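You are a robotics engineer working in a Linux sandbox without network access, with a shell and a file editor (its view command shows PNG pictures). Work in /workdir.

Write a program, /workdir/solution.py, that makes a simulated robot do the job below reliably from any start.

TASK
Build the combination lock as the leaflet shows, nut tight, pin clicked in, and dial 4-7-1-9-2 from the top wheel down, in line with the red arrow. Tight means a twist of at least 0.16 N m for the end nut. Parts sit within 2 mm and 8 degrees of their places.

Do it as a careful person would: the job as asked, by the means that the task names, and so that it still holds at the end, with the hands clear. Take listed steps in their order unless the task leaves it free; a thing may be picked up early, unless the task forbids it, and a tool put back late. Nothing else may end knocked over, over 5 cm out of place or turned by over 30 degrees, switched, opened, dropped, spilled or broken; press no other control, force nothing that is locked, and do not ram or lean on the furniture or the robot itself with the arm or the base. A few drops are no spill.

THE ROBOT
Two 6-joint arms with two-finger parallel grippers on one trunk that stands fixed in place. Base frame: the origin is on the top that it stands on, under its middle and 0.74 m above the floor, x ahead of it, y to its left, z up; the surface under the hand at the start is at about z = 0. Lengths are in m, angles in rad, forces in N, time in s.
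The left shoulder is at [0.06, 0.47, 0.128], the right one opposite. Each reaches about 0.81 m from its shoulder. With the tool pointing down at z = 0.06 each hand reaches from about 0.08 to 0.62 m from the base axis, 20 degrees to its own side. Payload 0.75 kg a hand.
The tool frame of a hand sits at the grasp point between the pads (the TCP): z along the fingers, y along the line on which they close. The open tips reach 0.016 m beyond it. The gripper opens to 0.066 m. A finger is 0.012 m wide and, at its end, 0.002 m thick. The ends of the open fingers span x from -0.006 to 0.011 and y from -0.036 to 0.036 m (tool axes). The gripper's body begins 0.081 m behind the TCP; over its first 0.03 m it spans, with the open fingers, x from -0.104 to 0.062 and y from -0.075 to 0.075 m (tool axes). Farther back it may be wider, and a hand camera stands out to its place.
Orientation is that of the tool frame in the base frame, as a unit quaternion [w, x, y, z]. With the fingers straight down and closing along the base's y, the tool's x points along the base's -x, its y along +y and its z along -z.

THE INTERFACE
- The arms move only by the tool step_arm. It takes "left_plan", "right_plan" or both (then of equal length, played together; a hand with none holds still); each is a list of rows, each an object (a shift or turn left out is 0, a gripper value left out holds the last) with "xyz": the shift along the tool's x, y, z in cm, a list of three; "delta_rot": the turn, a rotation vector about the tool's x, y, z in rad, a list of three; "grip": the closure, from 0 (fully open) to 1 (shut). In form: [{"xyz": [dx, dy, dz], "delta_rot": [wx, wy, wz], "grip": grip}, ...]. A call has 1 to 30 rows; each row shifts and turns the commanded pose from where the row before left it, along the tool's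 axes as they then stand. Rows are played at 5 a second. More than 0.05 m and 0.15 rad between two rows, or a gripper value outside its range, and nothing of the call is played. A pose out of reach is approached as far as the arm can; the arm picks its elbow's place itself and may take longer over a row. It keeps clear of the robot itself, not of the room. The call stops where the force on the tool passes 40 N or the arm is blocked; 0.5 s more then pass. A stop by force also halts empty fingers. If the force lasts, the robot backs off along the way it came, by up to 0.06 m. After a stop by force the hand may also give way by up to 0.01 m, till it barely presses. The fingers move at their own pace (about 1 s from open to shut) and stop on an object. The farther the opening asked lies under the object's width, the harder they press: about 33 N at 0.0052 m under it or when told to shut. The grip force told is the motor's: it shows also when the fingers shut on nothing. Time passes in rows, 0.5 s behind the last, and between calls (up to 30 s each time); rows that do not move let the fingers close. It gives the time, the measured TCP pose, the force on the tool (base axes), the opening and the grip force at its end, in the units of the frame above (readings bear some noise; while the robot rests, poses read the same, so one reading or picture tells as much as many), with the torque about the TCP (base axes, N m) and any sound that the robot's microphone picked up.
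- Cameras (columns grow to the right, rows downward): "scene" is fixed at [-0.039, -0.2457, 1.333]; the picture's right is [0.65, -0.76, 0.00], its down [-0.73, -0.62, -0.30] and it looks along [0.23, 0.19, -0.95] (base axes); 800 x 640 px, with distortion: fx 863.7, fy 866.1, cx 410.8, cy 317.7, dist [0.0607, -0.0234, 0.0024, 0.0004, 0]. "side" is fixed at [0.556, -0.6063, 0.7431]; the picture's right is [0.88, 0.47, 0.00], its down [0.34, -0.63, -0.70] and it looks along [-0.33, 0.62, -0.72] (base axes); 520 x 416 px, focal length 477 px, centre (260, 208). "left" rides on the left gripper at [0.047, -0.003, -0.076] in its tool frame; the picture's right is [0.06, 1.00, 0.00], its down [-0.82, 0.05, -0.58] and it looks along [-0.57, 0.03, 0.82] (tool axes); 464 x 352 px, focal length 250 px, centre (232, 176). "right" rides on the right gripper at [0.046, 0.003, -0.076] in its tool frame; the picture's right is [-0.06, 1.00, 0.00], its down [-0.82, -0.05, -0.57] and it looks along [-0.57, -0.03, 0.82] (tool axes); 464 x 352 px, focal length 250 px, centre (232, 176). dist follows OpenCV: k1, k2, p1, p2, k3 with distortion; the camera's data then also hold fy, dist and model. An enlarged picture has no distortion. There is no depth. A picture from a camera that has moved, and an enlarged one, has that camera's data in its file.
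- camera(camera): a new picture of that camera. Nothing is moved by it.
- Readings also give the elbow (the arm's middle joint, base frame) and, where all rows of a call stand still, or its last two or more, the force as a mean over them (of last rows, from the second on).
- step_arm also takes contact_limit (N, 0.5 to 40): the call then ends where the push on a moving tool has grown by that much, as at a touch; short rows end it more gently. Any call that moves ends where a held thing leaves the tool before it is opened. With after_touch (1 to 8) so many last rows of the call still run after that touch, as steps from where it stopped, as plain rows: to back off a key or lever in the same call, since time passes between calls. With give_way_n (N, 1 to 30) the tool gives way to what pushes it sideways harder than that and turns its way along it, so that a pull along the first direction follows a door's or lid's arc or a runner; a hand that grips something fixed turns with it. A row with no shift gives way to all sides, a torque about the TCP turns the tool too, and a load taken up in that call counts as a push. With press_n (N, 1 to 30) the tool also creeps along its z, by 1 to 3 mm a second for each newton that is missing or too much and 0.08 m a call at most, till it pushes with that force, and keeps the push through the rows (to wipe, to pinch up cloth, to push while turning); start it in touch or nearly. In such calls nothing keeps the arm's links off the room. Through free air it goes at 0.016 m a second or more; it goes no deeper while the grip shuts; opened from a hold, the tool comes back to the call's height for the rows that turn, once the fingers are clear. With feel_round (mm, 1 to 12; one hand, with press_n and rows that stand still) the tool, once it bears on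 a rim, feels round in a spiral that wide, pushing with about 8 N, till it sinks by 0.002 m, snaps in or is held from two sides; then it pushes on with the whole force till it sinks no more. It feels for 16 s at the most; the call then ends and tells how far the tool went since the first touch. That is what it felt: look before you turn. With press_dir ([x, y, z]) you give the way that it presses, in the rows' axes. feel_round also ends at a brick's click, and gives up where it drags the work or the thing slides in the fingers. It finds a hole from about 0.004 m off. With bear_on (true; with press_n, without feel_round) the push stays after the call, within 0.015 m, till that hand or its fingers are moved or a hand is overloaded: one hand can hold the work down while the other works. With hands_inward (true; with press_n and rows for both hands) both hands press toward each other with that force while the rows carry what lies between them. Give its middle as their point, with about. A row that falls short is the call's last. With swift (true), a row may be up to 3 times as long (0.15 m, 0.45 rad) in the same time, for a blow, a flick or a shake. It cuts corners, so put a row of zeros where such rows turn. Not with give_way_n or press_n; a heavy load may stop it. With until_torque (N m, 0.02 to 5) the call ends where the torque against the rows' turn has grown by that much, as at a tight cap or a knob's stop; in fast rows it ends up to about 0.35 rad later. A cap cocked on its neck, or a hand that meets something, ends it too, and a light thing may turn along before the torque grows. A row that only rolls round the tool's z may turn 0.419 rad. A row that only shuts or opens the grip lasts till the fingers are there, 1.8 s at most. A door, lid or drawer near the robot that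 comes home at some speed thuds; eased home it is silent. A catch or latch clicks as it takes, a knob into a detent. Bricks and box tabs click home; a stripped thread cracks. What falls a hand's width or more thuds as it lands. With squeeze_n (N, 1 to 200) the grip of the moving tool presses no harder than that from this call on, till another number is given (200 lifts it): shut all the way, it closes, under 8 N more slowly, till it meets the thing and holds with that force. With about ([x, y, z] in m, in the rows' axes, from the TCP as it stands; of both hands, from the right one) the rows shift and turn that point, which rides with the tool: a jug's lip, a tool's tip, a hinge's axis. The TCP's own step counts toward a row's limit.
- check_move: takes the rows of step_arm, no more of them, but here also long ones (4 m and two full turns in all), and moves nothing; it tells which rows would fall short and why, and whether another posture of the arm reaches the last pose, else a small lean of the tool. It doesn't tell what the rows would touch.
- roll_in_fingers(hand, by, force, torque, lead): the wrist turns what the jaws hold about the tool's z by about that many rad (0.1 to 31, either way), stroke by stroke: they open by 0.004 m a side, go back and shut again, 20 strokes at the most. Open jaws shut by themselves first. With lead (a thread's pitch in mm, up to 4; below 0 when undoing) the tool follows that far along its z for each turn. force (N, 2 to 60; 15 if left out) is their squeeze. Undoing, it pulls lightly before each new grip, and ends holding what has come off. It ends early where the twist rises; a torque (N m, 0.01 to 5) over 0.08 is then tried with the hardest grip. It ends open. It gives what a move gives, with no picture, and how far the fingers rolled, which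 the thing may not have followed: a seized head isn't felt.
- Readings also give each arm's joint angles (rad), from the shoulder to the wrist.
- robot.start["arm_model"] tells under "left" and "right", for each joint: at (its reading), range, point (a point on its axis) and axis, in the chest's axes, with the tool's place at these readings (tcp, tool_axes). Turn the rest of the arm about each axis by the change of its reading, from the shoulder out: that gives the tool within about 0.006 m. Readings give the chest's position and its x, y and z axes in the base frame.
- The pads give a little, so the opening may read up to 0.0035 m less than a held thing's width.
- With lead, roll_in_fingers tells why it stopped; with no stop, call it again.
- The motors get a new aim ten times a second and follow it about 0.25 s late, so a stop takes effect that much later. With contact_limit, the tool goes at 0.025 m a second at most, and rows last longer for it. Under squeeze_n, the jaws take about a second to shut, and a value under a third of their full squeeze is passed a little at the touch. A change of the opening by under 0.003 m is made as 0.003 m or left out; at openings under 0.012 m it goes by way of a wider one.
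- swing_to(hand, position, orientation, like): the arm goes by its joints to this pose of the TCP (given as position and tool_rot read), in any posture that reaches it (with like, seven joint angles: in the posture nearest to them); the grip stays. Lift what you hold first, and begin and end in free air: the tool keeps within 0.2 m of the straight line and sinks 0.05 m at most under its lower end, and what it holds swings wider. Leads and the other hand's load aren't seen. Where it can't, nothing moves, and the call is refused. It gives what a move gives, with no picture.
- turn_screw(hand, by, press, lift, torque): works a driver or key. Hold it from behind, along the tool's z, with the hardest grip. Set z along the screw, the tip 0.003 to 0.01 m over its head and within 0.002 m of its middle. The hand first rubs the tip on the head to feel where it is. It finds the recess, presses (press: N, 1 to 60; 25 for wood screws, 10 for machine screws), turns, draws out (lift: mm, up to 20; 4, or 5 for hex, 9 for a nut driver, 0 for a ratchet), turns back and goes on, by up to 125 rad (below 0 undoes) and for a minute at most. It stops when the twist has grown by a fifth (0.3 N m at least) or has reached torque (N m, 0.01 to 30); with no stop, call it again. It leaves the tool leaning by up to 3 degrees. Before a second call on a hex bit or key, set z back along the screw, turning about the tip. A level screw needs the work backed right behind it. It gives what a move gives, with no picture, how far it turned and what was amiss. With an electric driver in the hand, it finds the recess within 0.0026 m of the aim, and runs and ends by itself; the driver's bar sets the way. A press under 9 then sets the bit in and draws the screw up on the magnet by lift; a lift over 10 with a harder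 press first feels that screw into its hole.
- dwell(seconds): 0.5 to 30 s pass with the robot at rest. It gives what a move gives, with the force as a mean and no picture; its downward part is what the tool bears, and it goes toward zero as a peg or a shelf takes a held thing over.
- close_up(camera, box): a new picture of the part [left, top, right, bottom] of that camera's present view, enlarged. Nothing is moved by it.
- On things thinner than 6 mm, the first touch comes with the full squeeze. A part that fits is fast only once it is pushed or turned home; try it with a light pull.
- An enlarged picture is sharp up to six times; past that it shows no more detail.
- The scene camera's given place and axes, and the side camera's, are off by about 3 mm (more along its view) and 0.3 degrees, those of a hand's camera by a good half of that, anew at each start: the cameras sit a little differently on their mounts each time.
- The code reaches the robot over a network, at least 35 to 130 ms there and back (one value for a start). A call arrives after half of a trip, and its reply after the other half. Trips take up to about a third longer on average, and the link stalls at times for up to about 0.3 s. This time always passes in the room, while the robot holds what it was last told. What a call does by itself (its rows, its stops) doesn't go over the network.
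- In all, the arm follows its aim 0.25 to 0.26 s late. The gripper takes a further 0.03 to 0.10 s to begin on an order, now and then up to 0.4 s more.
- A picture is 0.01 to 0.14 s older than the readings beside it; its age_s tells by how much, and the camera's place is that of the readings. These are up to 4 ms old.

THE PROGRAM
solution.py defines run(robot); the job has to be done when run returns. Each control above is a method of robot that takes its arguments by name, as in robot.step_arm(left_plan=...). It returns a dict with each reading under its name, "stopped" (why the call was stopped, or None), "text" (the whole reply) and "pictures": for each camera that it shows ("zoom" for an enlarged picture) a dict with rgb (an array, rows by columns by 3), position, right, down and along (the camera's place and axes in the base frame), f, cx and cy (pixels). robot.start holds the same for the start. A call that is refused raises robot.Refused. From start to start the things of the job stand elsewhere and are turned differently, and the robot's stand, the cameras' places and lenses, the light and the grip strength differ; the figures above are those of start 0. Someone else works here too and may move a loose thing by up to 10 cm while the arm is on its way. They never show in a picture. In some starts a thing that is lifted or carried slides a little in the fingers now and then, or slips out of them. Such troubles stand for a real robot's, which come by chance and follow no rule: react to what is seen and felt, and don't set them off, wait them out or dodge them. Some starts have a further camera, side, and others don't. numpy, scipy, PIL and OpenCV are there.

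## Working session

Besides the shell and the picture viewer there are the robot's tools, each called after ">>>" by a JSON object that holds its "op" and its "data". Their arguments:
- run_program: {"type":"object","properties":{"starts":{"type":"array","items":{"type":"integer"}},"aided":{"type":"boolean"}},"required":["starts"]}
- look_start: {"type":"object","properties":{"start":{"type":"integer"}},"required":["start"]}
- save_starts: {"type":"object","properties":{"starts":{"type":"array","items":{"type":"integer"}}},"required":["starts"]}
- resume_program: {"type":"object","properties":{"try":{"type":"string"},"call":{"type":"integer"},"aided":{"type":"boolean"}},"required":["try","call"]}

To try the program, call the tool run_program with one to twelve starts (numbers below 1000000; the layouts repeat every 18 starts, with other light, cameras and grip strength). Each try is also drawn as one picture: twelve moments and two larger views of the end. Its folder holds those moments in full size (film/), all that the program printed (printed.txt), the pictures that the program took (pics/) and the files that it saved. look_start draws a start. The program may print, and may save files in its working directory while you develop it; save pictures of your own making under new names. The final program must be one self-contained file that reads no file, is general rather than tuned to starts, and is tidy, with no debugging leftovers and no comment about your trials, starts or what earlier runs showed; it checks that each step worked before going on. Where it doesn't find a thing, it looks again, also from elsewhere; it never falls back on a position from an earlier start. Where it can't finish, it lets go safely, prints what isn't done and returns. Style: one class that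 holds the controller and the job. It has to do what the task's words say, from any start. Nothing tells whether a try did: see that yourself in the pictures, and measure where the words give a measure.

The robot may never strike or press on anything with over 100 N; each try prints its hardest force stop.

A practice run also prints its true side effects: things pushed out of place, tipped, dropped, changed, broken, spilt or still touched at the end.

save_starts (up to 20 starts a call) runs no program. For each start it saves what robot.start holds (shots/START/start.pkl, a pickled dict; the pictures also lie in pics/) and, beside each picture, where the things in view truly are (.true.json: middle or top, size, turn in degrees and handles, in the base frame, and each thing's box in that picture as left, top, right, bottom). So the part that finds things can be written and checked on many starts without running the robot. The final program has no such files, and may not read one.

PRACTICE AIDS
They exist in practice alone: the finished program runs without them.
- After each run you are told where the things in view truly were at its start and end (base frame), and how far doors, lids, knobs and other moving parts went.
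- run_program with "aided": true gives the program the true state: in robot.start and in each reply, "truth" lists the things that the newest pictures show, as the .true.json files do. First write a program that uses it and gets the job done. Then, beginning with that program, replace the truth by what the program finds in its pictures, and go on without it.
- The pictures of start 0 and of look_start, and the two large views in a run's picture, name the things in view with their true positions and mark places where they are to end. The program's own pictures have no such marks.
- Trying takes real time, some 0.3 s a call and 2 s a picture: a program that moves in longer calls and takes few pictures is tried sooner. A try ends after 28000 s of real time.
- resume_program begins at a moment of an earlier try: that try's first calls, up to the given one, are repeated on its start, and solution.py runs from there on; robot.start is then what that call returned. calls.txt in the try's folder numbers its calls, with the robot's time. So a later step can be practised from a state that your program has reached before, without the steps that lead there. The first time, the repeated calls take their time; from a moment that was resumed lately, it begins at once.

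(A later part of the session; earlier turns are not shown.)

```bash
cd /workdir && sed -n 420,975p src/40_class.py
```

```text
        part.frame = fit_shape([view], kind.shape, seen, [0.01, 0.01, 0.5 * MM, 0.005, 0.005, 0.2], flat, (3, 2, 2)).frame
        part.frame = upright(np.r_[part.frame[:2, 3], level], yaw_of(part.frame))
        part.surveyed = False
        return True

    def sight_held(self, arm):
        """Measures how the part sits in the fingers; tells whether it is there."""
        if not self.holds(arm):
            return False
        kind = PARTS[arm.held.kind]
        middle = carry(self.tool(arm) @ arm.held.frame, [0, 0, kind.height / 2 * MM])
        view = self.look(arm, middle, 0.035 if arm.held.kind != "pin" else 0.05)
        axes = np.kron(np.eye(2), view.tool[:3, :3])
        spread = axes @ np.diag(np.square([0.003, 0.7 * MM, 0.003, 0.015, 0.08, 0.1])) @ axes.T
        known, shape = view.tool @ arm.held.frame, kind.shape
        place = carry(invert(arm.lock), known[:3, 3]) / MM
        on_spindle = np.hypot(*place[:2]) < 8 and place[2] < SPINDLE_TOP - 9
        if on_spindle:
            shape = threaded(shape, place[2])
        fit = fit_shape([view], shape, known, spread)
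        if fit.support < (0.45 if on_spindle else 0.7):
            guesses = [nudge(known, axes @ np.r_[0, 0, z, 0, tilt, 0]) for z in (-0.004, 0, 0.004) for tilt in (-0.3, 0, 0.3)]
            start, _ = search_shape(view, shape, guesses, 0.012)
            other = fit_shape([view], shape, start, 4 * spread)
            fit = other if other.support > fit.support + 0.05 else fit
        if fit.support < (0.4 if on_spindle else 0.5):
            return False
        arm.held.frame = invert(view.tool) @ fit.frame
        return True

    # ------------------------------------------------------------ picking and placing

    def grasp_pose(self, part, yaw, lean):
        tips = (PARTS[part.kind].tips + 5 * abs(np.sin(lean))) * MM
        return tool_pose(carry(part.frame, [0, 0, tips]), yaw, lean, 0.5 if part.kind == "nut" else PAD_X)

    def strain(self, arm, tool, above=0.04):
        """How awkward a pose is for the arm; infinite where it is out of reach."""
        need = max(stretch(arm.chain, tool), stretch(arm.chain, lift(tool, above)))
        twist = abs(wrap(np.arctan2(-tool[0, 1], tool[1, 1]) - bearing(arm.chain, tool[:3, 3])))
        if need > 0.975 or need < 0.3 or twist > 2.8:
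            return np.inf
        return 30 * max(need - 0.93, 0) + 0.08 * twist ** 2

    def mounting_turn(self, arm, hold):
        """The best turn of a part held so about the lock's axis, and how awkward mounting it then is."""
        turns = [0, np.pi] if STACK[self.count] == "hub" else np.arange(24) * np.pi / 12
        options = []
        for angle in turns:
            tool = arm.lock @ upright([0, 0, (SPINDLE_TOP + 4) * MM], angle) @ invert(hold)
            aside = wrap(np.arctan2(-tool[0, 1], tool[1, 1]) - 0.8 * bearing(arm.chain, arm.lock[:3, 3]))
            options.append((self.strain(arm, tool, 0.012) + 0.5 * aside ** 2, angle))
        return min(options)[::-1]

    def plan_grasp(self, arm, part, to_mount):
        """The best way for arm to take part: its cost and the tool's pose, or None."""
        boxes, balls, options = hand_boxes(PARTS[part.kind].opening), self.obstacles(arm, but=part), []
        for lean in PARTS[part.kind].leans if to_mount else (-0.35, -0.55, -0.75, -0.17, 0.0):
            mounting = None
            for yaw in np.arange(36) * np.pi / 18:
                tool = self.grasp_pose(part, yaw, lean)
                cost = self.strain(arm, tool, 0.06 if part.kind == "pin" else 0.04)
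                if not np.isfinite(cost):
                    continue
                if to_mount and (mounting is None or part.kind == "hub"):
                    mounting = self.mounting_turn(arm, invert(tool) @ part.frame)[1]
                cost += mounting + 2 * abs(lean) if to_mount else 4 * abs(lean + 0.4)
                cost += sum(np.linalg.norm(offset(tool, other) * [20, 20, 20, 3, 3, 3]) < 1 for other in self.tried)
                if np.isfinite(cost):
                    room = min(clearance(lift(tool, height), boxes, balls) for height in (0, 0.02, 0.04))
                    if room > 2 * MM:
                        options.append((cost + 150 * max(0.012 - room, 0), tool))
        for cost, tool in sorted(options, key=lambda option: option[0]):
            if posture(arm.chain, tool, arm.errors) is not None:
                return Record(cost=cost, tool=tool, arm=arm, part=part)
        return None

    def best_grasp(self, kind, to_mount):
        plans = [self.plan_grasp(arm, part, to_mount) for arm in self.arms for part in self.loose if part.kind == kind]
        return min((plan for plan in plans if plan is not None), key=lambda plan: plan.cost, default=None)

    def pick(self, arm, part, to_mount):
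        """Takes a loose part and lifts it; tells whether the hand holds it."""
        kind = PARTS[part.kind]
        for _ in range(3):
            plan = self.plan_grasp(arm, part, to_mount)
            hover = 0.06 if len(arm.sightings) < 3 else 0.035
            while plan is not None and stretch(arm.chain, lift(plan.tool, hover)) > 0.975:
                hover -= 0.004
            if plan is None or not self.travel(arm, lift(plan.tool, hover), kind.opening + 8):
                return False
            planned, practised = part.frame, len(arm.sightings) > 2
            if not self.sight_part(arm, part):
                return False
            change = offset(part.frame, planned)
            turned = part.kind == "hub" and to_mount and abs(wrap(change[5], np.pi)) > 0.3
            if practised and np.linalg.norm(change[:2]) < 0.012 and not turned:
                break
        goal = nudge(plan.tool, np.r_[change[:2], 0, 0, 0, 0])
        self.steer(arm, lift(goal, 0.016), opening=kind.opening)
        self.settle(arm, goal, 1.2 * MM)
        if self.lower(arm, lift(goal, -0.6 * MM), 0.009) > 0.004:
            self.rise(arm, 0.03)
            return False
        if not self.take(arm, part.kind, part.frame):
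            self.let_go(arm, 0.035)
            return False
        self.loose = [other for other in self.loose if other is not part]
        self.rise(arm, 0.045 if part.kind == "pin" else 0.035)
        return self.sight_held(arm)

    def take(self, arm, kind, frame):
        """Shuts the fingers on a part at frame; tells whether they hold it."""
        self.grip(arm, 0)
        arm.held = Record(kind=kind, frame=invert(self.tool(arm)) @ frame, origin=frame)
        arm.held.frame[1, 3] = 0
        return self.holds(arm)

    def let_go(self, arm, rise):
        self.grip(arm, PARTS[arm.held.kind].opening)
        arm.held = None
        self.rise(arm, rise)

    def free_spot(self, arm):
        """Where arm can lay down what it holds so that it is best mounted from there: the part's pose, or None."""
        balls, boxes, options = self.obstacles(arm), hand_boxes(PARTS[arm.held.kind].opening), []
        low = balls[balls[:, 2] < 0.1]
        nearer = min(self.arms, key=lambda other: np.linalg.norm(other.chain.shoulder - self.lock[:3, 3]))
        for spot in (np.array([x, y, 0]) for x in np.arange(0.08, 0.5, 0.02) for y in np.arange(-0.3, 0.31, 0.02)):
            room = np.min(np.linalg.norm(low[:, :2] - spot[:2], axis=1) - low[:, 3])
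            ahead = upright(spot, yaw_of(tool_pose(spot, bearing(arm.chain, spot), 0) @ arm.held.frame))
            cost = (self.strain(nearer, tool_pose(spot, bearing(nearer.chain, spot), 0), 0.06)
                    + self.strain(arm, ahead @ invert(arm.held.frame)) + 40 * max(0.07 - room, 0))
            if room > 0.033 and np.isfinite(cost):
                options.append((cost + 0.5 * np.linalg.norm(spot - self.lock[:3, 3]), ahead))
        found = []
        for cost, ahead in sorted(options, key=lambda option: option[0])[:25]:
            for frame in (ahead @ upright([0, 0, 0], angle) for angle in (0, 0.4, -0.4, 0.8, -0.8)):
                tool = frame @ invert(arm.held.frame)
                if (np.isfinite(self.strain(arm, tool)) and posture(arm.chain, tool, arm.errors) is not None
                        and min(clearance(lift(tool, height), boxes, balls) for height in (0, 0.02, 0.04)) > 0.012):
                    plan = self.plan_grasp(nearer, Record(kind=arm.held.kind, frame=frame), True)
                    found += [(cost + plan.cost, frame)] if plan is not None else []
                    break
            if len(found) == 5:
                break
        return min(found, key=lambda option: option[0], default=(0, None))[1]

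    def lay_down(self, arm):
        """Lays the held ring on a free spot of the table, or sets the pin back in its stand; tells whether it did."""
        spot, hover = (self.free_spot(arm), 0.03) if arm.held.kind != "pin" else (arm.held.origin, 0.04)
        if spot is None or not self.travel(arm, lift(spot, hover) @ invert(arm.held.frame)) or not self.holds(arm):
            return False
        self.sight_held(arm)
        goal = spot @ invert(arm.held.frame)
        self.lower(arm, lift(goal, 0.004))
        self.lower(arm, lift(goal, -0.007), 0.005)
        there = self.tool(arm) @ arm.held.frame
        self.loose.append(Record(kind=arm.held.kind, frame=upright(np.r_[there[:2, 3], spot[2, 3]], yaw_of(there)),
                                 surveyed=False))
        self.let_go(arm, 0.035)
        return True

    def fetch(self, kind):
        """Gets a part into a hand that can mount it, by way of a free spot if need be; gives that arm, or None."""
        plan = self.best_grasp(kind, True)
        if kind != "pin" and (plan is None or plan.cost > AWKWARD):
            relay = self.best_grasp(kind, False)
            if relay is not None:
                self.make_room(relay.arm)
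                if not (self.pick(relay.arm, relay.part, False) and self.lay_down(relay.arm)):
                    self.tried.append(relay.tool)
                    return None
                plan = self.best_grasp(kind, True)
        if plan is None:
            return None
        if self.take_over(plan.arm) and self.pick(plan.arm, plan.part, True):
            return plan.arm
        self.tried.append(plan.tool)
        return None

    # ------------------------------------------------------------ the hand round the spindle

    def straddle_pose(self, arm, tips, twist=0.0, back=0.0):
        """The tool on the lock's axis, its fingertips at that height (mm), rolled clockwise by twist."""
        heading = bearing(arm.chain, arm.lock[:3, 3])
        spot = carry(arm.lock, [0, 0, tips * MM]) - back * np.array([np.cos(heading), np.sin(heading), 0])
        return tool_pose(spot, heading - twist, 0, 0)

    def twist(self, arm):
        return yaw_of(invert(self.straddle_pose(arm, 0)) @ self.tool(arm))

    def roll_to(self, arm, twist, step=0.4, **options):
        change, lead = twist - self.twist(arm), yaw_of(invert(arm.read) @ arm.aim)
        return self.roll(arm, change - lead + np.sign(change) * ROLL_LAG, step, **options)

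    def on_axis(self, arm, frame, below):
        """The height (mm) of a frame that rides with the tool, if it is at the spindle and below that; else None."""
        place = carry(invert(arm.lock) @ self.tool(arm), frame[:3, 3]) / MM
        return place[2] if np.hypot(*place[:2]) < 20 and place[2] < below else None

    def straddle(self, arm):
        """Brings the open hand round the spindle from the side."""
        if self.on_axis(arm, FINGERTIPS, ENTRY_TIPS + 5) is None or self.tool(arm)[2, 2] > -0.995:
            self.back_out(arm)
            if not self.travel(arm, self.straddle_pose(arm, ENTRY_TIPS, back=0.05), WIDE):
                raise RuntimeError("the %s arm finds no way to the lock" % arm.name)
            self.steer(arm, self.straddle_pose(arm, ENTRY_TIPS), 0.01)
        if arm.gap < WIDE - 10:
            self.grip(arm, WIDE)

    def back_out(self, arm):
        """Takes the hand, and what it holds, clear of the spindle."""
        if arm.lock is None:
            return
        lowest = self.on_axis(arm, FINGERTIPS if arm.held is None else arm.held.frame, SPINDLE_TOP + 5)
        if lowest is not None:
            self.rise(arm, (SPINDLE_TOP + 10 - lowest) * MM)
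        if arm.held is None and self.on_axis(arm, FINGERTIPS, self.lock_top() + 3) is not None:
            tool = self.tool(arm)
            slot = unit(tool[:3, 0] * [1, 1, 0])
            self.steer(arm, nudge(tool, np.r_[0.05 * slot * np.sign(slot @ (arm.chain.shoulder - tool[:3, 3])), 0, 0, 0]), 0.01)

    def roll_room(self, arm, tips):
        """The least and the greatest twist that the hand round the spindle has room for."""
        boxes, balls, ends = hand_boxes(WIDE), self.obstacles(arm), []
        balls = balls[np.linalg.norm(balls[:, :2] - arm.lock[:2, 3], axis=1) > 0.06]
        for way in (-1, 1):
            twists = [0.3 * way]
            for twist in way * np.arange(0.4, 2.55, 0.1):
                if min(clearance(self.straddle_pose(arm, z, twist), boxes, balls) for z in (tips, ENTRY_TIPS)) < 0.012:
                    break
                twists.append(twist)
            while len(twists) > 3 and not self.allowed(arm, [
                    arm.aim @ upright([0, 0, 0], share * (twists[-1] - self.twist(arm))) for share in np.linspace(0.1, 1, 10)]):
                del twists[-3:]
            ends.append(twists[-1])
        return ends

    def surround(self, arm, tips, twist):
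        """Sets the open hand, which is round the spindle, at that twist and height; tells whether it got there."""
        self.roll_to(arm, twist)
        goal = self.straddle_pose(arm, tips, twist)
        if self.miss(arm, goal)[2] > 1 * MM:
            self.steer(arm, goal)
        self.settle(arm, goal, 1.5 * MM)
        self.lower(arm, goal)
        self.settle(arm, goal, 0.8 * MM, 4)
        return self.miss(arm, goal)[2] > -3.5 * MM

    def retake(self, arm, height):
        """Takes hold of the next part where it hangs on the spindle."""
        kind = STACK[self.count]
        self.straddle(arm)
        self.surround(arm, height + PARTS[kind].tips + 1, 0.0)
        if not self.take(arm, kind, arm.lock @ upright([0, 0, height * MM])):
            self.let_go(arm, 0.0)

    # ------------------------------------------------------------ building

    def aim_at_lock(self, arm, angle, height):
        """Looks at the held part and the lock; gives the tool's pose for the part at height on the spindle."""
        view = self.look(arm, carry(arm.lock, [0, 0, 0.06]), 0.065)
        if not self.sight_held(arm):
            return None
        self.hide_held(arm, view)
        lock = self.sight_lock(arm, view)
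        return (arm.lock if lock is None else lock) @ upright([0, 0, height * MM], angle) @ invert(arm.held.frame)

    def pass_rim(self, arm, angle, rim, depth):
        """Gets the held part past an edge at height rim by depth (mm), feeling for the way with small offsets."""
        for x, y, twist in PECKS:
            goal = self.aim_at_lock(arm, angle + twist * (arm.held.kind == "hub"), rim)
            if goal is None:
                return False
            goal = nudge(goal, np.r_[arm.lock[:3, :3] @ [x * MM, y * MM, 0], 0, 0, 0])
            self.settle(arm, goal, 1.5 * MM)
            self.lower(arm, lift(goal, 3.5 * MM))
            self.settle(arm, goal, 0.7 * MM, 4)
            if self.lower(arm, lift(goal, -depth * MM), 0.005) < (depth - min(depth / 2, 3.5)) * MM:
                return True
            self.rise(arm, 7 * MM)
        return False

    def enter(self, arm, depth):
        """Carries the held part over the spindle and past its top; gives the part's turn about it, or None."""
        self.back_out(arm)
        angle, _ = self.mounting_turn(arm, arm.held.frame)
        over = arm.lock @ upright([0, 0, (SPINDLE_TOP + 12) * MM], angle) @ invert(arm.held.frame)
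        return angle if self.travel(arm, over) and self.pass_rim(arm, angle, SPINDLE_TOP, depth) else None

    def thread_on(self, arm):
        """Puts the held ring on the spindle and carries it down to its seat; tells whether it let go of it there."""
        kind, seat = STACK[self.count], SEATS[self.count]
        angle = self.enter(arm, 7)
        if angle is None or kind != "collar" and not self.pass_rim(arm, angle, FLATS_TOP if kind == "hub" else seat + 9, 7):
            return False
        here = self.tool(arm)
        goal = lift(here, seat * MM - (here @ arm.held.frame)[2, 3])
        for twist in (0, 0.02, -0.02, 0):
            if self.lower(arm, goal, 0.008) < 3 * MM:
                break
            self.rise(arm, 4 * MM)
            goal = self.aim_at_lock(arm, angle + twist, seat)
            if goal is None:
                return False
        self.let_go(arm, 0.0)
        self.back_out(arm)
        return True

    def run_nut(self, arm, angle, step):
        """Turns the nut clockwise by angle, stroke by stroke; tells whether it ran freely all the way."""
        self.straddle(arm)
        start, end = self.roll_room(arm, NUT_TIPS)[::int(np.sign(angle))]
        for _ in range(int(np.ceil(angle / (end - start)))):
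            self.surround(arm, NUT_TIPS, start)
            self.grip(arm, 0)
            free = self.roll(arm, end - start, step, until_torque=0.13 if angle > 0 else 0.4)
            self.grip(arm, PARTS["nut"].opening)
            if not free:
                return False
        return True

    def tighten(self, arm):
        """Twists the seated nut in small steps till it bears well over what counts as tight; tells whether it did."""
        self.straddle(arm)
        self.surround(arm, NUT_TIPS - 1, -0.5)
        idle, torques = [], [0.0]
        for _ in range(7):
            self.roll(arm, 0.04)
            idle.append(arm.torque)
        self.grip(arm, 0)
        while len(torques) < 22 and np.mean(torques[-2:]) < TIGHT and self.roll(arm, 0.035):
            torques.append(arm.torque - np.mean(idle[1:]))
        self.grip(arm, PARTS["nut"].opening)
        return np.mean(torques[-2:]) > 0.85 * TIGHT

    def screw_on(self, arm):
        """Starts the held nut on the thread, runs it down and tightens it; tells whether it is tight."""
        height = self.on_axis(arm, arm.held.frame, SPINDLE_TOP - 2.5)
        if height is not None:
            self.lower(arm, lift(self.tool(arm), -4 * MM))
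        elif self.enter(arm, 5.5) is None:
            return False
        if np.linalg.norm(arm.held.frame[:2, 3]) < 2.5 * MM:
            self.roll_to(arm, self.roll_room(arm, NUT_TIPS)[1], 0.1, until_torque=0.13)
        self.let_go(arm, 0.0)
        if height is None or height > THREAD_TOP - 1.5:
            self.run_nut(arm, 14, 0.3)
        for _ in range(8):
            free = self.run_nut(arm, 18, 0.1)
            if not self.seated(self.sight_mounted(arm)):
                if not free:
                    self.run_nut(arm, -np.pi, 0.2)
                return False
            if not free and self.tighten(arm):
                return True
        return False

    def push_in(self, arm):
        """Sets the held pin into the spindle and pushes it home; tells whether it clicked."""
        if self.on_axis(arm, arm.held.frame, SPINDLE_TOP - 8) is None and self.enter(arm, 9) is None:
            return False
        here, arm.heard = self.tool(arm), ""
        goal = lift(here, SEATS[-1] * MM - (here @ arm.held.frame)[2, 3])
        self.lower(arm, goal, 0.006)
        sag = arm.sag
        for _ in range(25):
            clicked = "snap" in arm.heard or "click" in arm.heard
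            if clicked or arm.force[2] > 34 or not self.holds(arm):
                break
            self.steer(arm, lift(goal, -self.miss(arm, goal)[2] - 4 * MM), 0.004)
        for share in (0.5, 0.5, 0):
            arm.sag = sag + share * (arm.sag - sag)
            self.steer(arm, lift(goal, -self.miss(arm, goal)[2]))
        self.grip(arm, WIDE)
        arm.held = None
        self.rise(arm, 0.025)
        return clicked

    def mount(self, arm):
        """Brings the held part to its place; tells whether it is seen there."""
        kind = STACK[self.count]
        for _ in range(3):
            done = self.holds(arm) and {"nut": self.screw_on, "pin": self.push_in}.get(kind, self.thread_on)(arm)
            if self.holds(arm):
                if kind != "pin":
                    return False
                continue
            if arm.held is not None:
                self.let_go(arm, 0.0)
                self.back_out(arm)
            height = self.sight_mounted(arm)
            if self.seated(height) and (done or kind not in ("nut", "pin")):
                return True
            if height is not None:
                self.retake(arm, height)
            if arm.held is None or kind not in ("nut", "pin"):
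                return False
        return False

    def empty_hands(self):
        for arm in self.arms:
            if self.holds(arm) and (arm.held.kind != "nut" or self.on_axis(arm, arm.held.frame, SPINDLE_TOP - 3) is None):
                self.back_out(arm)
                self.lay_down(arm)
            if arm.held is not None:
                self.let_go(arm, 0.0)

    def add_part(self):
        """Gets the next part to its place; after a setback it looks afresh at where everything is."""
        kind, self.tried = STACK[self.count], []
        for _ in range(7):
            arm = self.fetch(kind) if any(part.kind == kind for part in self.loose) else self.arm_for_lock()
            if arm is not None and self.mount(arm):
                return
            self.empty_hands()
            self.survey()
        raise RuntimeError("the %s does not get to its place" % kind)

    # ------------------------------------------------------------ dialling

    def read_dial(self, arm):
        """The counterclockwise turn that each wheel still needs."""
        scores = []
        for yaw, lean in ((-0.8, -0.4), (-0.2, -0.4), (0.4, -0.4), (-0.5, -0.25), (-1.2, -0.4), (0.1, -0.6)):
            if self.visit_lock(arm, yaw, lean, 0.035, 0.145):
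                view = self.look(arm, carry(arm.lock, [0, 0, 0.07]), 0.048)
                lock = self.sight_lock(arm, view)
                stack = fit_shape([view], stack_shape, arm.lock if lock is None else lock, STACK_PLAY,
                                  widths=(8, 6, 4, 3, 2, 2))
                if stack.support > 0.55:
                    scores.append([wheel_scores(view, stack.frame, wheel) for wheel in range(len(CODE))])
            turns = [best_turn(views) for views in zip(*scores)]
            if len(scores) > 1 and None not in turns:
                return turns
        raise RuntimeError("the wheels cannot be read")

    def turn_wheel(self, arm, wheel, angle):
        """Turns a wheel clockwise by angle; it always ends clockwise, so that the stack's play lies one way."""
        tips = SEATS[2 * wheel + 1] + 1.5
        self.straddle(arm)
        low, high = self.roll_room(arm, tips)
        angle = np.clip(angle, low - high + SLACK_TURN, high - low)
        back = min(angle - SLACK_TURN, 0)
        if self.surround(arm, tips, np.clip(-angle / 2, low - back, high - max(angle, 0))):
            self.grip(arm, 0)
            end = self.twist(arm) + angle
            if back == 0 or self.roll(arm, back, 0.15, until_torque=0.4):
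                self.roll_to(arm, end, 0.15, until_torque=0.4)
            self.grip(arm, WIDE)

    def dial(self):
        """Sets the wheels from the lowest up, since the fingers also turn the wheel above the one they hold."""
        arm, tries = self.arm_for_lock(), np.zeros(len(CODE), int)
        for _ in range(20):
            turns = self.read_dial(arm)
            wrong = [wheel for wheel, turn in enumerate(turns)
                     if abs(turn) > (DIAL_LIMIT if tries[wheel] > 1 or tries[wheel + 1:].any() else DIAL_AIM)]
            if not wrong:
                return
            tries[wrong[0]] += 1
            self.turn_wheel(arm, wrong[0], -turns[wrong[0]])
        raise RuntimeError("the wheels do not stay at the code")

    # ------------------------------------------------------------ finding things

    def tiles(self, camera, count):
        """A fixed camera's whole picture, and count by count enlarged ones that cover it."""
        whole, share = make_view(self.robot.camera(camera=camera)["pictures"][camera]), 4 / (3 * count)
        corners = [whole.size * [a, b] for a in np.linspace(0, 1 - share, count) for b in np.linspace(0, 1 - share, count)]
        boxes = [np.r_[corner, corner + share * whole.size].round().tolist() for corner in corners]
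        return whole, [make_view(self.robot.close_up(camera=camera, box=box)["pictures"]["zoom"]) for box in boxes]

    def outlooks(self):
        """Pictures of the table: by the fixed cameras, with the arms parked in two ways, then by the hands."""
        for swing, camera, count in ((0.45, "scene", 4), (0.45, "side", 3), (1.1, "scene", 4)):
            if camera in self.robot.start["pictures"]:
                for arm in self.arms:
                    self.park(arm, swing)
                yield self.tiles(camera, count)
        for arm in self.arms if self.lock is not None else []:
            spots = [np.array([x, y * np.sign(arm.chain.shoulder[1]), 0])
                     for x in np.arange(0.08, 0.5, 0.12) for y in np.arange(0.02, 0.45, 0.12)]
            for spot in sorted(spots, key=lambda spot: np.linalg.norm(spot - self.lock[:3, 3])):
                if any(part.kind == STACK[self.count] for part in self.loose):
                    return
                heading = bearing(arm.chain, spot)
                self.make_room(arm)
                if self.travel(arm, tool_pose(spot + [-0.02 * np.cos(heading), -0.02 * np.sin(heading), 0.18], heading, -0.1)):
                    view = self.look(arm, spot, 0.09)
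                    yield view, [view]

    def is_clear(self, spot):
        """Whether nothing that is known stands at a spot of the table."""
        taken = [(self.lock, 0.04), (self.stand, 0.035)] + [(part.frame, 0.022) for part in self.loose]
        if self.leaflet is not None:
            ahead, aside, _ = carry(invert(self.leaflet), spot)
            if ahead > 0 and abs(aside) < 0.21:
                return False
        return all(frame is None or np.linalg.norm(spot[:2] - frame[:2, 3]) > room for frame, room in taken)

    def survey(self):
        """Finds the lock, the leaflet and the parts still to be mounted; while one is missing it looks on."""
        self.loose = []
        for whole, views in self.outlooks():
            table = table_colour(whole)
            for view in views:
                view.table = table
            if self.lock is None:
                self.lock = self.arms[0].lock = self.arms[1].lock = find_lock(views)
                if self.lock is None:
                    continue
            if self.leaflet is None:
                self.leaflet = find_leaflet(whole, views)
            for view in views:
                hide(view, carry(self.lock, np.vstack([circle(19, 20), circle(19, self.lock_top())])[:, :3]))
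            missing = list(STACK[self.count:])
            for part in self.loose:
                missing.remove(part.kind)
            stand = find_stand(views) if "pin" in missing else None
            if stand is not None:
                self.stand = stand
                self.loose.append(Record(kind="pin", frame=lift(stand, PIN_REST * MM), surveyed=True))
            self.loose += find_rings(views, missing, self.is_clear)
            if len(self.loose) == len(STACK) - self.count and self.leaflet is not None:
                return
        if self.lock is None:
            raise RuntimeError("the lock is nowhere to be seen")

    # ------------------------------------------------------------ the job

    def work(self):
        try:
            self.survey()
            for arm in self.arms:
                self.sight_fingers(arm)
            while self.count < len(STACK):
                self.add_part()
                self.count += 1
            self.dial()
        except (RuntimeError, self.robot.Refused) as trouble:
            print("Not done: %s; left to do: %s." % (trouble, ", ".join(STACK[self.count:] + ["dialling"])))
        self.withdraw()

    def withdraw(self):
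        try:
            self.empty_hands()
            for arm in self.arms:
                self.park(arm)
        except (RuntimeError, self.robot.Refused) as trouble:
            print("The hands are not parked: %s." % trouble)


def run(robot):
    LockBuilder(robot).work()
```

```bash
cd /workdir && cat dev_common.py && cat t8.py && cat src/35_digits.py
```

```text
# ================================================================ development only
import pickle, time, sys, os, traceback
np.set_printoptions(precision=2, suppress=True, linewidth=220)
LOG = open("log.txt", "w")
U6 = np.array([1e3] * 3 + [57.3] * 3)
DEPTH = [0]
NOW = Record(t=0, calls=0, truth=[], t0=time.time(), n=0, reply=None)
def log(*a):
    print("%6.1f c%03d" % (NOW.t, NOW.calls), " " * DEPTH[0], *a, file=LOG, flush=True)
class Spy:
    def __init__(s, robot):
        s.robot = robot; s.start = robot.start; s.Refused = robot.Refused
        NOW.truth = robot.start.get("truth", [])
    def __getattr__(s, name):
        f = getattr(s.robot, name)
        def call(**kw):
            r = f(**kw); NOW.calls += 1; NOW.t = r.get("time", NOW.t)
            if r.get("truth"): NOW.truth = r["truth"]
            if name not in ("close_up", "camera", "check_move"):
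                NOW.reply = r
                odd = {k: v for k, v in r.items() if v is not None and not any(k.startswith(p) for p in ("left_", "right_", "chest", "time", "text", "pictures", "truth", "stops so far")) and "joints allow" not in k}
                if odd: log("   !!", name, odd)
            if name == "check_move" and "every row" not in r["text"]: log("   check_move:", r["text"][:200])
            return r
        return call
def draw(view, items, scale=1.5):
    im = (255 * (view.rgb[..., ::-1] / 255.) ** 0.65).astype(np.uint8); im = cv2.resize(im, None, fx=scale, fy=scale, interpolation=cv2.INTER_CUBIC)
    m = cv2.resize(view.free, im.shape[1::-1], interpolation=0); im[(m == 0) & (cv2.dilate(m, np.ones((3, 3))) > 0)] = (255, 128, 0)
    for k, (shape, frame) in enumerate(items):
        for p in outline(view, shape, frame)[1]:
            cv2.circle(im, tuple(np.round(np.clip(((p + .5) * scale - .5) * 16, -1e6, 1e6)).astype(int).tolist()), 16, [(0, 0, 255), (0, 255, 0), (255, 0, 255)][k % 3], -1, cv2.LINE_AA, 4)
    return im
_fit = fit_shape
FITS = []; KEEP = False; NOW.kind = None
def fit_shape(views, shape, start, *a, **k):
    f = _fit(views, shape, start, *a, **k)
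    FITS.append((views[0], shape, f)); del FITS[:-8]
    return f
def snap(tag):
    if not FITS: return
    v, s, f = FITS[-1]; NOW.n += 1
    cv2.imwrite("d%03d_c%03d_%s.jpg" % (NOW.n, NOW.calls, tag), draw(v, [(s, f.frame)]))
    if KEEP: pickle.dump((v.rgb, v.frame, v.focal, v.centre, np.packbits(v.free), f.frame, getattr(v, "tool", None), getattr(s, "tag", None), NOW.kind), open("d%03d_%s.pkl" % (NOW.n, tag), "wb"))
    return "sup " + " ".join("%.2f/%d" % (x[2].support, x[2].count) for x in FITS if x[0] is v) + " d%03d" % NOW.n
def short(x):
    if isinstance(x, np.ndarray) and x.shape == (4, 4): return "[%.1f %.1f %.1f]" % tuple(x[:3, 3] * 1e3)
    if isinstance(x, Record): return getattr(x, "name", None) or getattr(x, "kind", None) or ("cost %.2f" % x.cost if hasattr(x, "cost") else "rec")
    if isinstance(x, (float, np.floating)): return "%.4f" % x
    return str(x)[:60]
def trace(name, after=None, quiet=False):
    f = getattr(LockBuilder, name, None)
    if f is None: return
    def g(self, *a, **k):
        if not quiet: log(name, *[short(x) for x in a], *["%s=%s" % (n, short(x)) for n, x in k.items()])
        DEPTH[0] += 1; NOW.kind = self.count
        try: r = f(self, *a, **k)
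        finally: DEPTH[0] -= 1
        extra = after(self, r, *a, **k) if after else ""
        if quiet or r is not None or extra: log(name, "->", short(r), extra)
        return r
    setattr(LockBuilder, name, g)
def _steer(self, r, arm, goal, *a, **k):
    t = self.tool(arm); m = self.miss(arm, goal)
    return "z %.1f miss %s sag %s F %s gap %.1f" % (t[2, 3] * 1e3, (m * U6).round(1), (arm.sag * 1e3).round().astype(int), arm.force, arm.gap)
trace("steer", _steer, True); trace("travel", _steer, True)
trace("grip", lambda s, r, arm, o: "gap %.1f z %.1f" % (arm.gap, s.tool(arm)[2, 3] * 1e3), True)
def _res(s, arm): return "res %s" % (s.explain(arm, arm.sightings[-1])[0] * U6).round(2) if arm.sightings else ""
trace("sight_lock", lambda s, r, arm, v, *a, **k: "%s %s %s" % (snap("lock"), _res(s, arm), "" if r is None else "local %s" % (offset(r, arm.lock) * U6).round(2)), True)
trace("sight_part", lambda s, r, arm, p: "%s %s %s yaw %.1f" % (snap("part"), _res(s, arm), short(p.frame), np.degrees(yaw_of(p.frame))), True)
trace("sight_fingers", lambda s, r, arm: "%s %s" % (snap("fingers"), arm.errors[12:] * 1e3), True)
trace("sight_held", lambda s, r, arm, *a: "%s held %s gap %.1f" % (snap("held"), (offset(arm.held.frame @ pose(axes=DOWN), np.eye(4))[:3] * 1e3).round(2), arm.gap) + " axis %s yaw %.1f" % (np.degrees(arm.held.frame[:2, 2]).round(1), np.degrees(np.arctan2(arm.held.frame[1, 0], arm.held.frame[0, 0]))), True)
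trace("best_grasp", lambda s, r, *a: "" if r is None else "%s %s lean %.2f" % (r.arm.name, short(r.part.frame), np.arccos(-r.tool[2, 2])), True); trace("free_spot", None, True)
for _n in ("pick", "thread_on", "learn_lock", "lower", "settle", "let_go", "pass_rim", "fetch", "lay_down", "park"): trace(_n)
KINDS = {"wheel hub": "hub", "number wheel": "wheel", "thrust collar": "collar", "end nut": "nut", "locking pin": "pin"}
def truth_survey(job):
    things = {(t["name"], tuple(t["centre"])): t for t in job.robot.start["truth"] if "combination" in t["name"]}
    for cam in ("scene", "side"):
        try: r = job.robot.camera(camera=cam)
        except Exception: continue
        for t in r["truth"]: things[t["name"], tuple(t["centre"])] = t
    job.loose = []; pickle.dump(list(things.values()), open("truth%03d.pkl" % NOW.calls, "wb"))
    for t in things.values():
        c, yaw = np.array(t["centre"]), np.radians(t["yaw"] + 90)
        if t["name"] == "combination lock body" and job.lock is None: job.lock = upright([c[0] + 0.0017, c[1], 0], yaw)
    for t in things.values():
        c, yaw = np.array(t["centre"]), np.radians(t["yaw"] + 90)
        if t["name"] == "pin stand": job.stand = upright([c[0], c[1], 0], yaw)
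        elif "leaflet" in t["name"]: job.leaflet = upright([c[0], c[1], 0], yaw) @ pose([-0.0965, 0, 0])
        elif t["name"] in KINDS and np.linalg.norm(c[:2] - job.lock[:2, 3]) > 0.01:
            job.loose.append(Record(kind=KINDS[t["name"]], frame=upright([c[0], c[1], t["foot_top_z"][0]], yaw), surveyed=True))
def near_lock(job):
    for t in NOW.truth:
        if np.linalg.norm(np.array(t["centre"][:2]) - job.lock[:2, 3]) < 0.04:
            log("   TRUE", t["name"], t["centre"], t["yaw"], t["tilt"], t["foot_top_z"])

def save_state(job):
    state = {k: v for k, v in job.__dict__.items() if k != "robot"}
    pickle.dump(state, open("state_%02d_c%d.pkl" % (job.count, NOW.calls), "wb")); log("STATE saved", job.count, NOW.calls)
def load_state(robot, path):
    job = LockBuilder.__new__(LockBuilder); job.__dict__.update(pickle.load(open(path, "rb"))); job.robot = Spy(robot)
    NOW.calls = int(path.split("_c")[-1][:-4])
    return job
def save_tiles(job):
    for name in ("scene", "side"):
        if name in job.robot.start["pictures"]:
            h, w = np.asarray(job.robot.start["pictures"][name]["rgb"]).shape[:2]
            tiles = [job.robot.camera(camera=name)["pictures"][name]]
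            for i in range(4 if name == "scene" else 0):
                for j in range(4):
                    tiles.append(job.robot.close_up(camera=name, box=[round(i * w * 2 / 9), round(j * h * 2 / 9), round(i * w * 2 / 9 + w / 3), round(j * h * 2 / 9 + h / 3)])["pictures"]["zoom"])
            pickle.dump((tiles, [(a.chain, a.joints) for a in job.arms]), open("tiles_%s.pkl" % name, "wb"))
def show(job, arm, tag, z=.105, extent=.04):
    v = job.look(arm, carry(arm.lock, [0, 0, z]), extent); NOW.n += 1
    cv2.imwrite("d%03d_c%03d_%s.jpg" % (NOW.n, NOW.calls, tag), draw(v, [(lock_shape(job.count), arm.lock)])); tops()
    pickle.dump((v.rgb, v.frame, v.focal, v.centre, np.packbits(v.free), arm.lock, v.tool, None, job.count), open("d%03d_%s.pkl" % (NOW.n, tag), "wb"))
    pickle.dump(NOW.truth, open("d%03d_%s.truth" % (NOW.n, tag), "wb"))
    return v
def tops():
    log("   TRUE", *["%s %s %s %s;" % (t["name"][-4:], t["centre"], t["yaw"], t["tilt"]) for t in NOW.truth if t["name"] in ("end nut", "combination lock body", "locking pin")])
LEADS = []
_play = LockBuilder.play
def play(self, arm, frames, *a, **k):
    ok = _play(self, arm, frames, *a, **k)
    if ok:
        q = inverse(arm.chain, arm.aim @ invert(invert(forward(arm.chain, arm.joints)[0]) @ arm.read), arm.joints)
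        if q is not None: LEADS.append(np.r_[arm.joints, q - arm.joints, forward(arm.chain, arm.joints)[1].T @ np.r_[arm.force, NOW.reply[arm.name + "_wrist_torque"]]])
        if len(LEADS) % 10 == 0: np.save("leads.npy", LEADS)
    return ok
LockBuilder.play = play
def _true(job):
    return " ".join("%s@%.0f/%s" % (t["name"].split()[-1], t["foot_top_z"][0] * 1e3, t["yaw"]) for t in sorted(NOW.truth, key=lambda t: t["centre"][2])
                    if t["name"] in KINDS and np.linalg.norm(np.array(t["centre"][:2]) - job.lock[:2, 3]) < 0.03)
def _dial(job, r, arm):
    yaws = [t["yaw"] for t in sorted(NOW.truth, key=lambda t: t["centre"][2]) if t["name"] == "number wheel"]
    return "%s true %s %s %s" % (np.degrees(r).round(), [wrap(270 - 36 * c - y, 360) for c, y in zip(CODE, yaws)], snap("dial"), [t["yaw"] for t in NOW.truth if t["name"] in ("end nut", "combination lock body")])
def _stock(job, r):
    for k, t in enumerate(NOW.tiles[-1:]): cv2.imwrite("survey_c%03d.jpg" % NOW.calls, t.rgb[..., ::-1])
    return "lock %s leaflet %s %s" % (short(job.lock), short(job.leaflet), " ".join("%s%s" % (p.kind, short(p.frame)) for p in job.loose))
NOW.tiles = []
def _tiles(job, r, camera, n):
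    NOW.tiles = [r[0]]
    if NOW.calls > 60: pickle.dump([(v.rgb, v.frame, v.focal, v.centre, v.dist) for v in [r[0]] + r[1]], open("tiles_c%03d_%s.pkl" % (NOW.calls, camera), "wb"))
    return camera
trace("tiles", _tiles, True)
trace("roll", lambda s, r, arm, a, *x, **k: "%.2f twist %.3f torque %.3f F %s gap %.1f %s" % (a, s.twist(arm), arm.torque, arm.force, arm.gap, short(s.tool(arm))), True)
trace("sight_mounted", lambda s, r, arm: "%s TRUE %s" % (snap("seat"), _true(s)))
trace("read_dial", _dial); trace("survey", _stock); trace("roll_room", None, True)
trace("add_part", lambda s, r: (save_state(s), "DONE %d %s real %.0f" % (s.count, STACK[s.count], time.time() - NOW.t0))[1])
for _n in ("mount", "enter", "retake", "run_nut", "tighten", "screw_on", "push_in", "turn_wheel", "empty_hands", "surround", "dial"): trace(_n)
def run(robot):
    job = LockBuilder(Spy(robot))
    try: job.work()
    except Exception: log(traceback.format_exc()); print(traceback.format_exc())
    log("real time", time.time() - NOW.t0)


# ---------------------------------------------------------------- reading the wheels

CODE = (2, 9, 1, 7, 4)  # from the lowest wheel up
DIGIT_ANGLE, DIGIT_ROW = 36, 0.25
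STACK_PLAY = np.array([1 * MM, 1 * MM, 0.5 * MM, 0.015, 0.015, 0.008])


def stack_shape(eye):
    """The finished stack with its arrow; it has some play in its socket."""
    curves = [flanks(eye, 17, 44, 104, 24), circle(16.8, 104.7, 40), circle(17, 97.2, 40), circle(14.5, 115, 40),
              flanks(eye, 9, 117, 136, 8)] + [line(ARROW[k - 1], ARROW[k], 6) for k in range(3)]
    return np.vstack(curves), [tube(0, 16.5, 0, 104.4), tube(0, 14.2, 0, 114.7), tube(0, 8.7, 0, 137)]


def digit_band():
    """A wheel's face unrolled counterclockwise from the middle of its 0, a degree to a column."""
    band = np.zeros((34, 360), np.float32)
    for digit in range(10):
        glyph = cv2.putText(np.zeros((160, 160), np.uint8), str(digit), (20, 135), cv2.FONT_HERSHEY_SIMPLEX, 5, 255, 23)
        x, y, width, height = cv2.boundingRect(glyph)
        glyph = cv2.resize(glyph[y:y + height, x:x + width], (15, 26), interpolation=cv2.INTER_AREA) / 255
        if digit == 1:
            glyph = np.pad(cv2.resize(glyph, (9, 26)), ((0, 0), (1, 5)))
            glyph[-4:, 1:] = 1
        band[4:30, np.arange(-7, 8) + DIGIT_ANGLE * digit] = glyph
    return band


def wheel_scores(view, frame, wheel):
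    """How well a wheel's face fits each counterclockwise turn, in degrees, that would bring its digit to the arrow."""
    eye, slack = carry(invert(frame), view.frame[:3, 3]) / MM, 12
    degrees = int(np.degrees(np.arctan2(eye[1], eye[0]))) + np.arange(-60, 61)
    heights = SEATS[2 * wheel + 1] + 4.25 - (np.arange(34 + 2 * slack) - 16.5 - slack) * DIGIT_ROW
    out = np.c_[np.cos(np.radians(degrees)), np.sin(np.radians(degrees)), np.zeros(len(degrees))]
    pixels = project(view, carry(frame, (17 * out + heights[:, None, None] * Z_AXIS) * MM))
    facing = np.sum(unit(eye[:2] - 17 * out[:, :2]) * out[:, :2], 1)
    weight = (in_sight(view, pixels) * np.clip(2 * facing - 0.4, 0, 1)).astype(np.float32)

    def detail(strip):
        return cv2.GaussianBlur(strip, (0, 0), 1.0) - cv2.GaussianBlur(strip, (0, 0), 9, sigmaY=0.5)
    seen, band = detail(sample(view.tone, pixels).mean(2)), detail(np.tile(digit_band(), 3))[3:-3, 360:840]
    scores = []
    for shift in range(2 * slack + 1):
        part, share = (layer[shift + 3:shift + 31] for layer in (seen, weight))
        power = cv2.matchTemplate(band * band, share, cv2.TM_CCORR) * np.sum(share * part * part)
        match = cv2.matchTemplate(band, share * part, cv2.TM_CCORR) / np.sqrt(np.maximum(power, 1e-3))
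        scores.append(match[0] * min(share.mean() / 0.15, 1))
    return np.roll(np.max(scores, 0), 180 - degrees[0] - DIGIT_ANGLE * CODE[wheel])


def best_turn(scores):
    """The turn that the scores of some views speak for, or None where they leave doubt."""
    total = np.sum(scores, 0)
    best = np.argmax(total)
    rival = total[abs(wrap(np.arange(360) - best, 360)) > 18].max()
    return wrap(np.radians(best)) if total[best] - rival > 0.1 and total[best] > 0.55 * len(scores) else None
```

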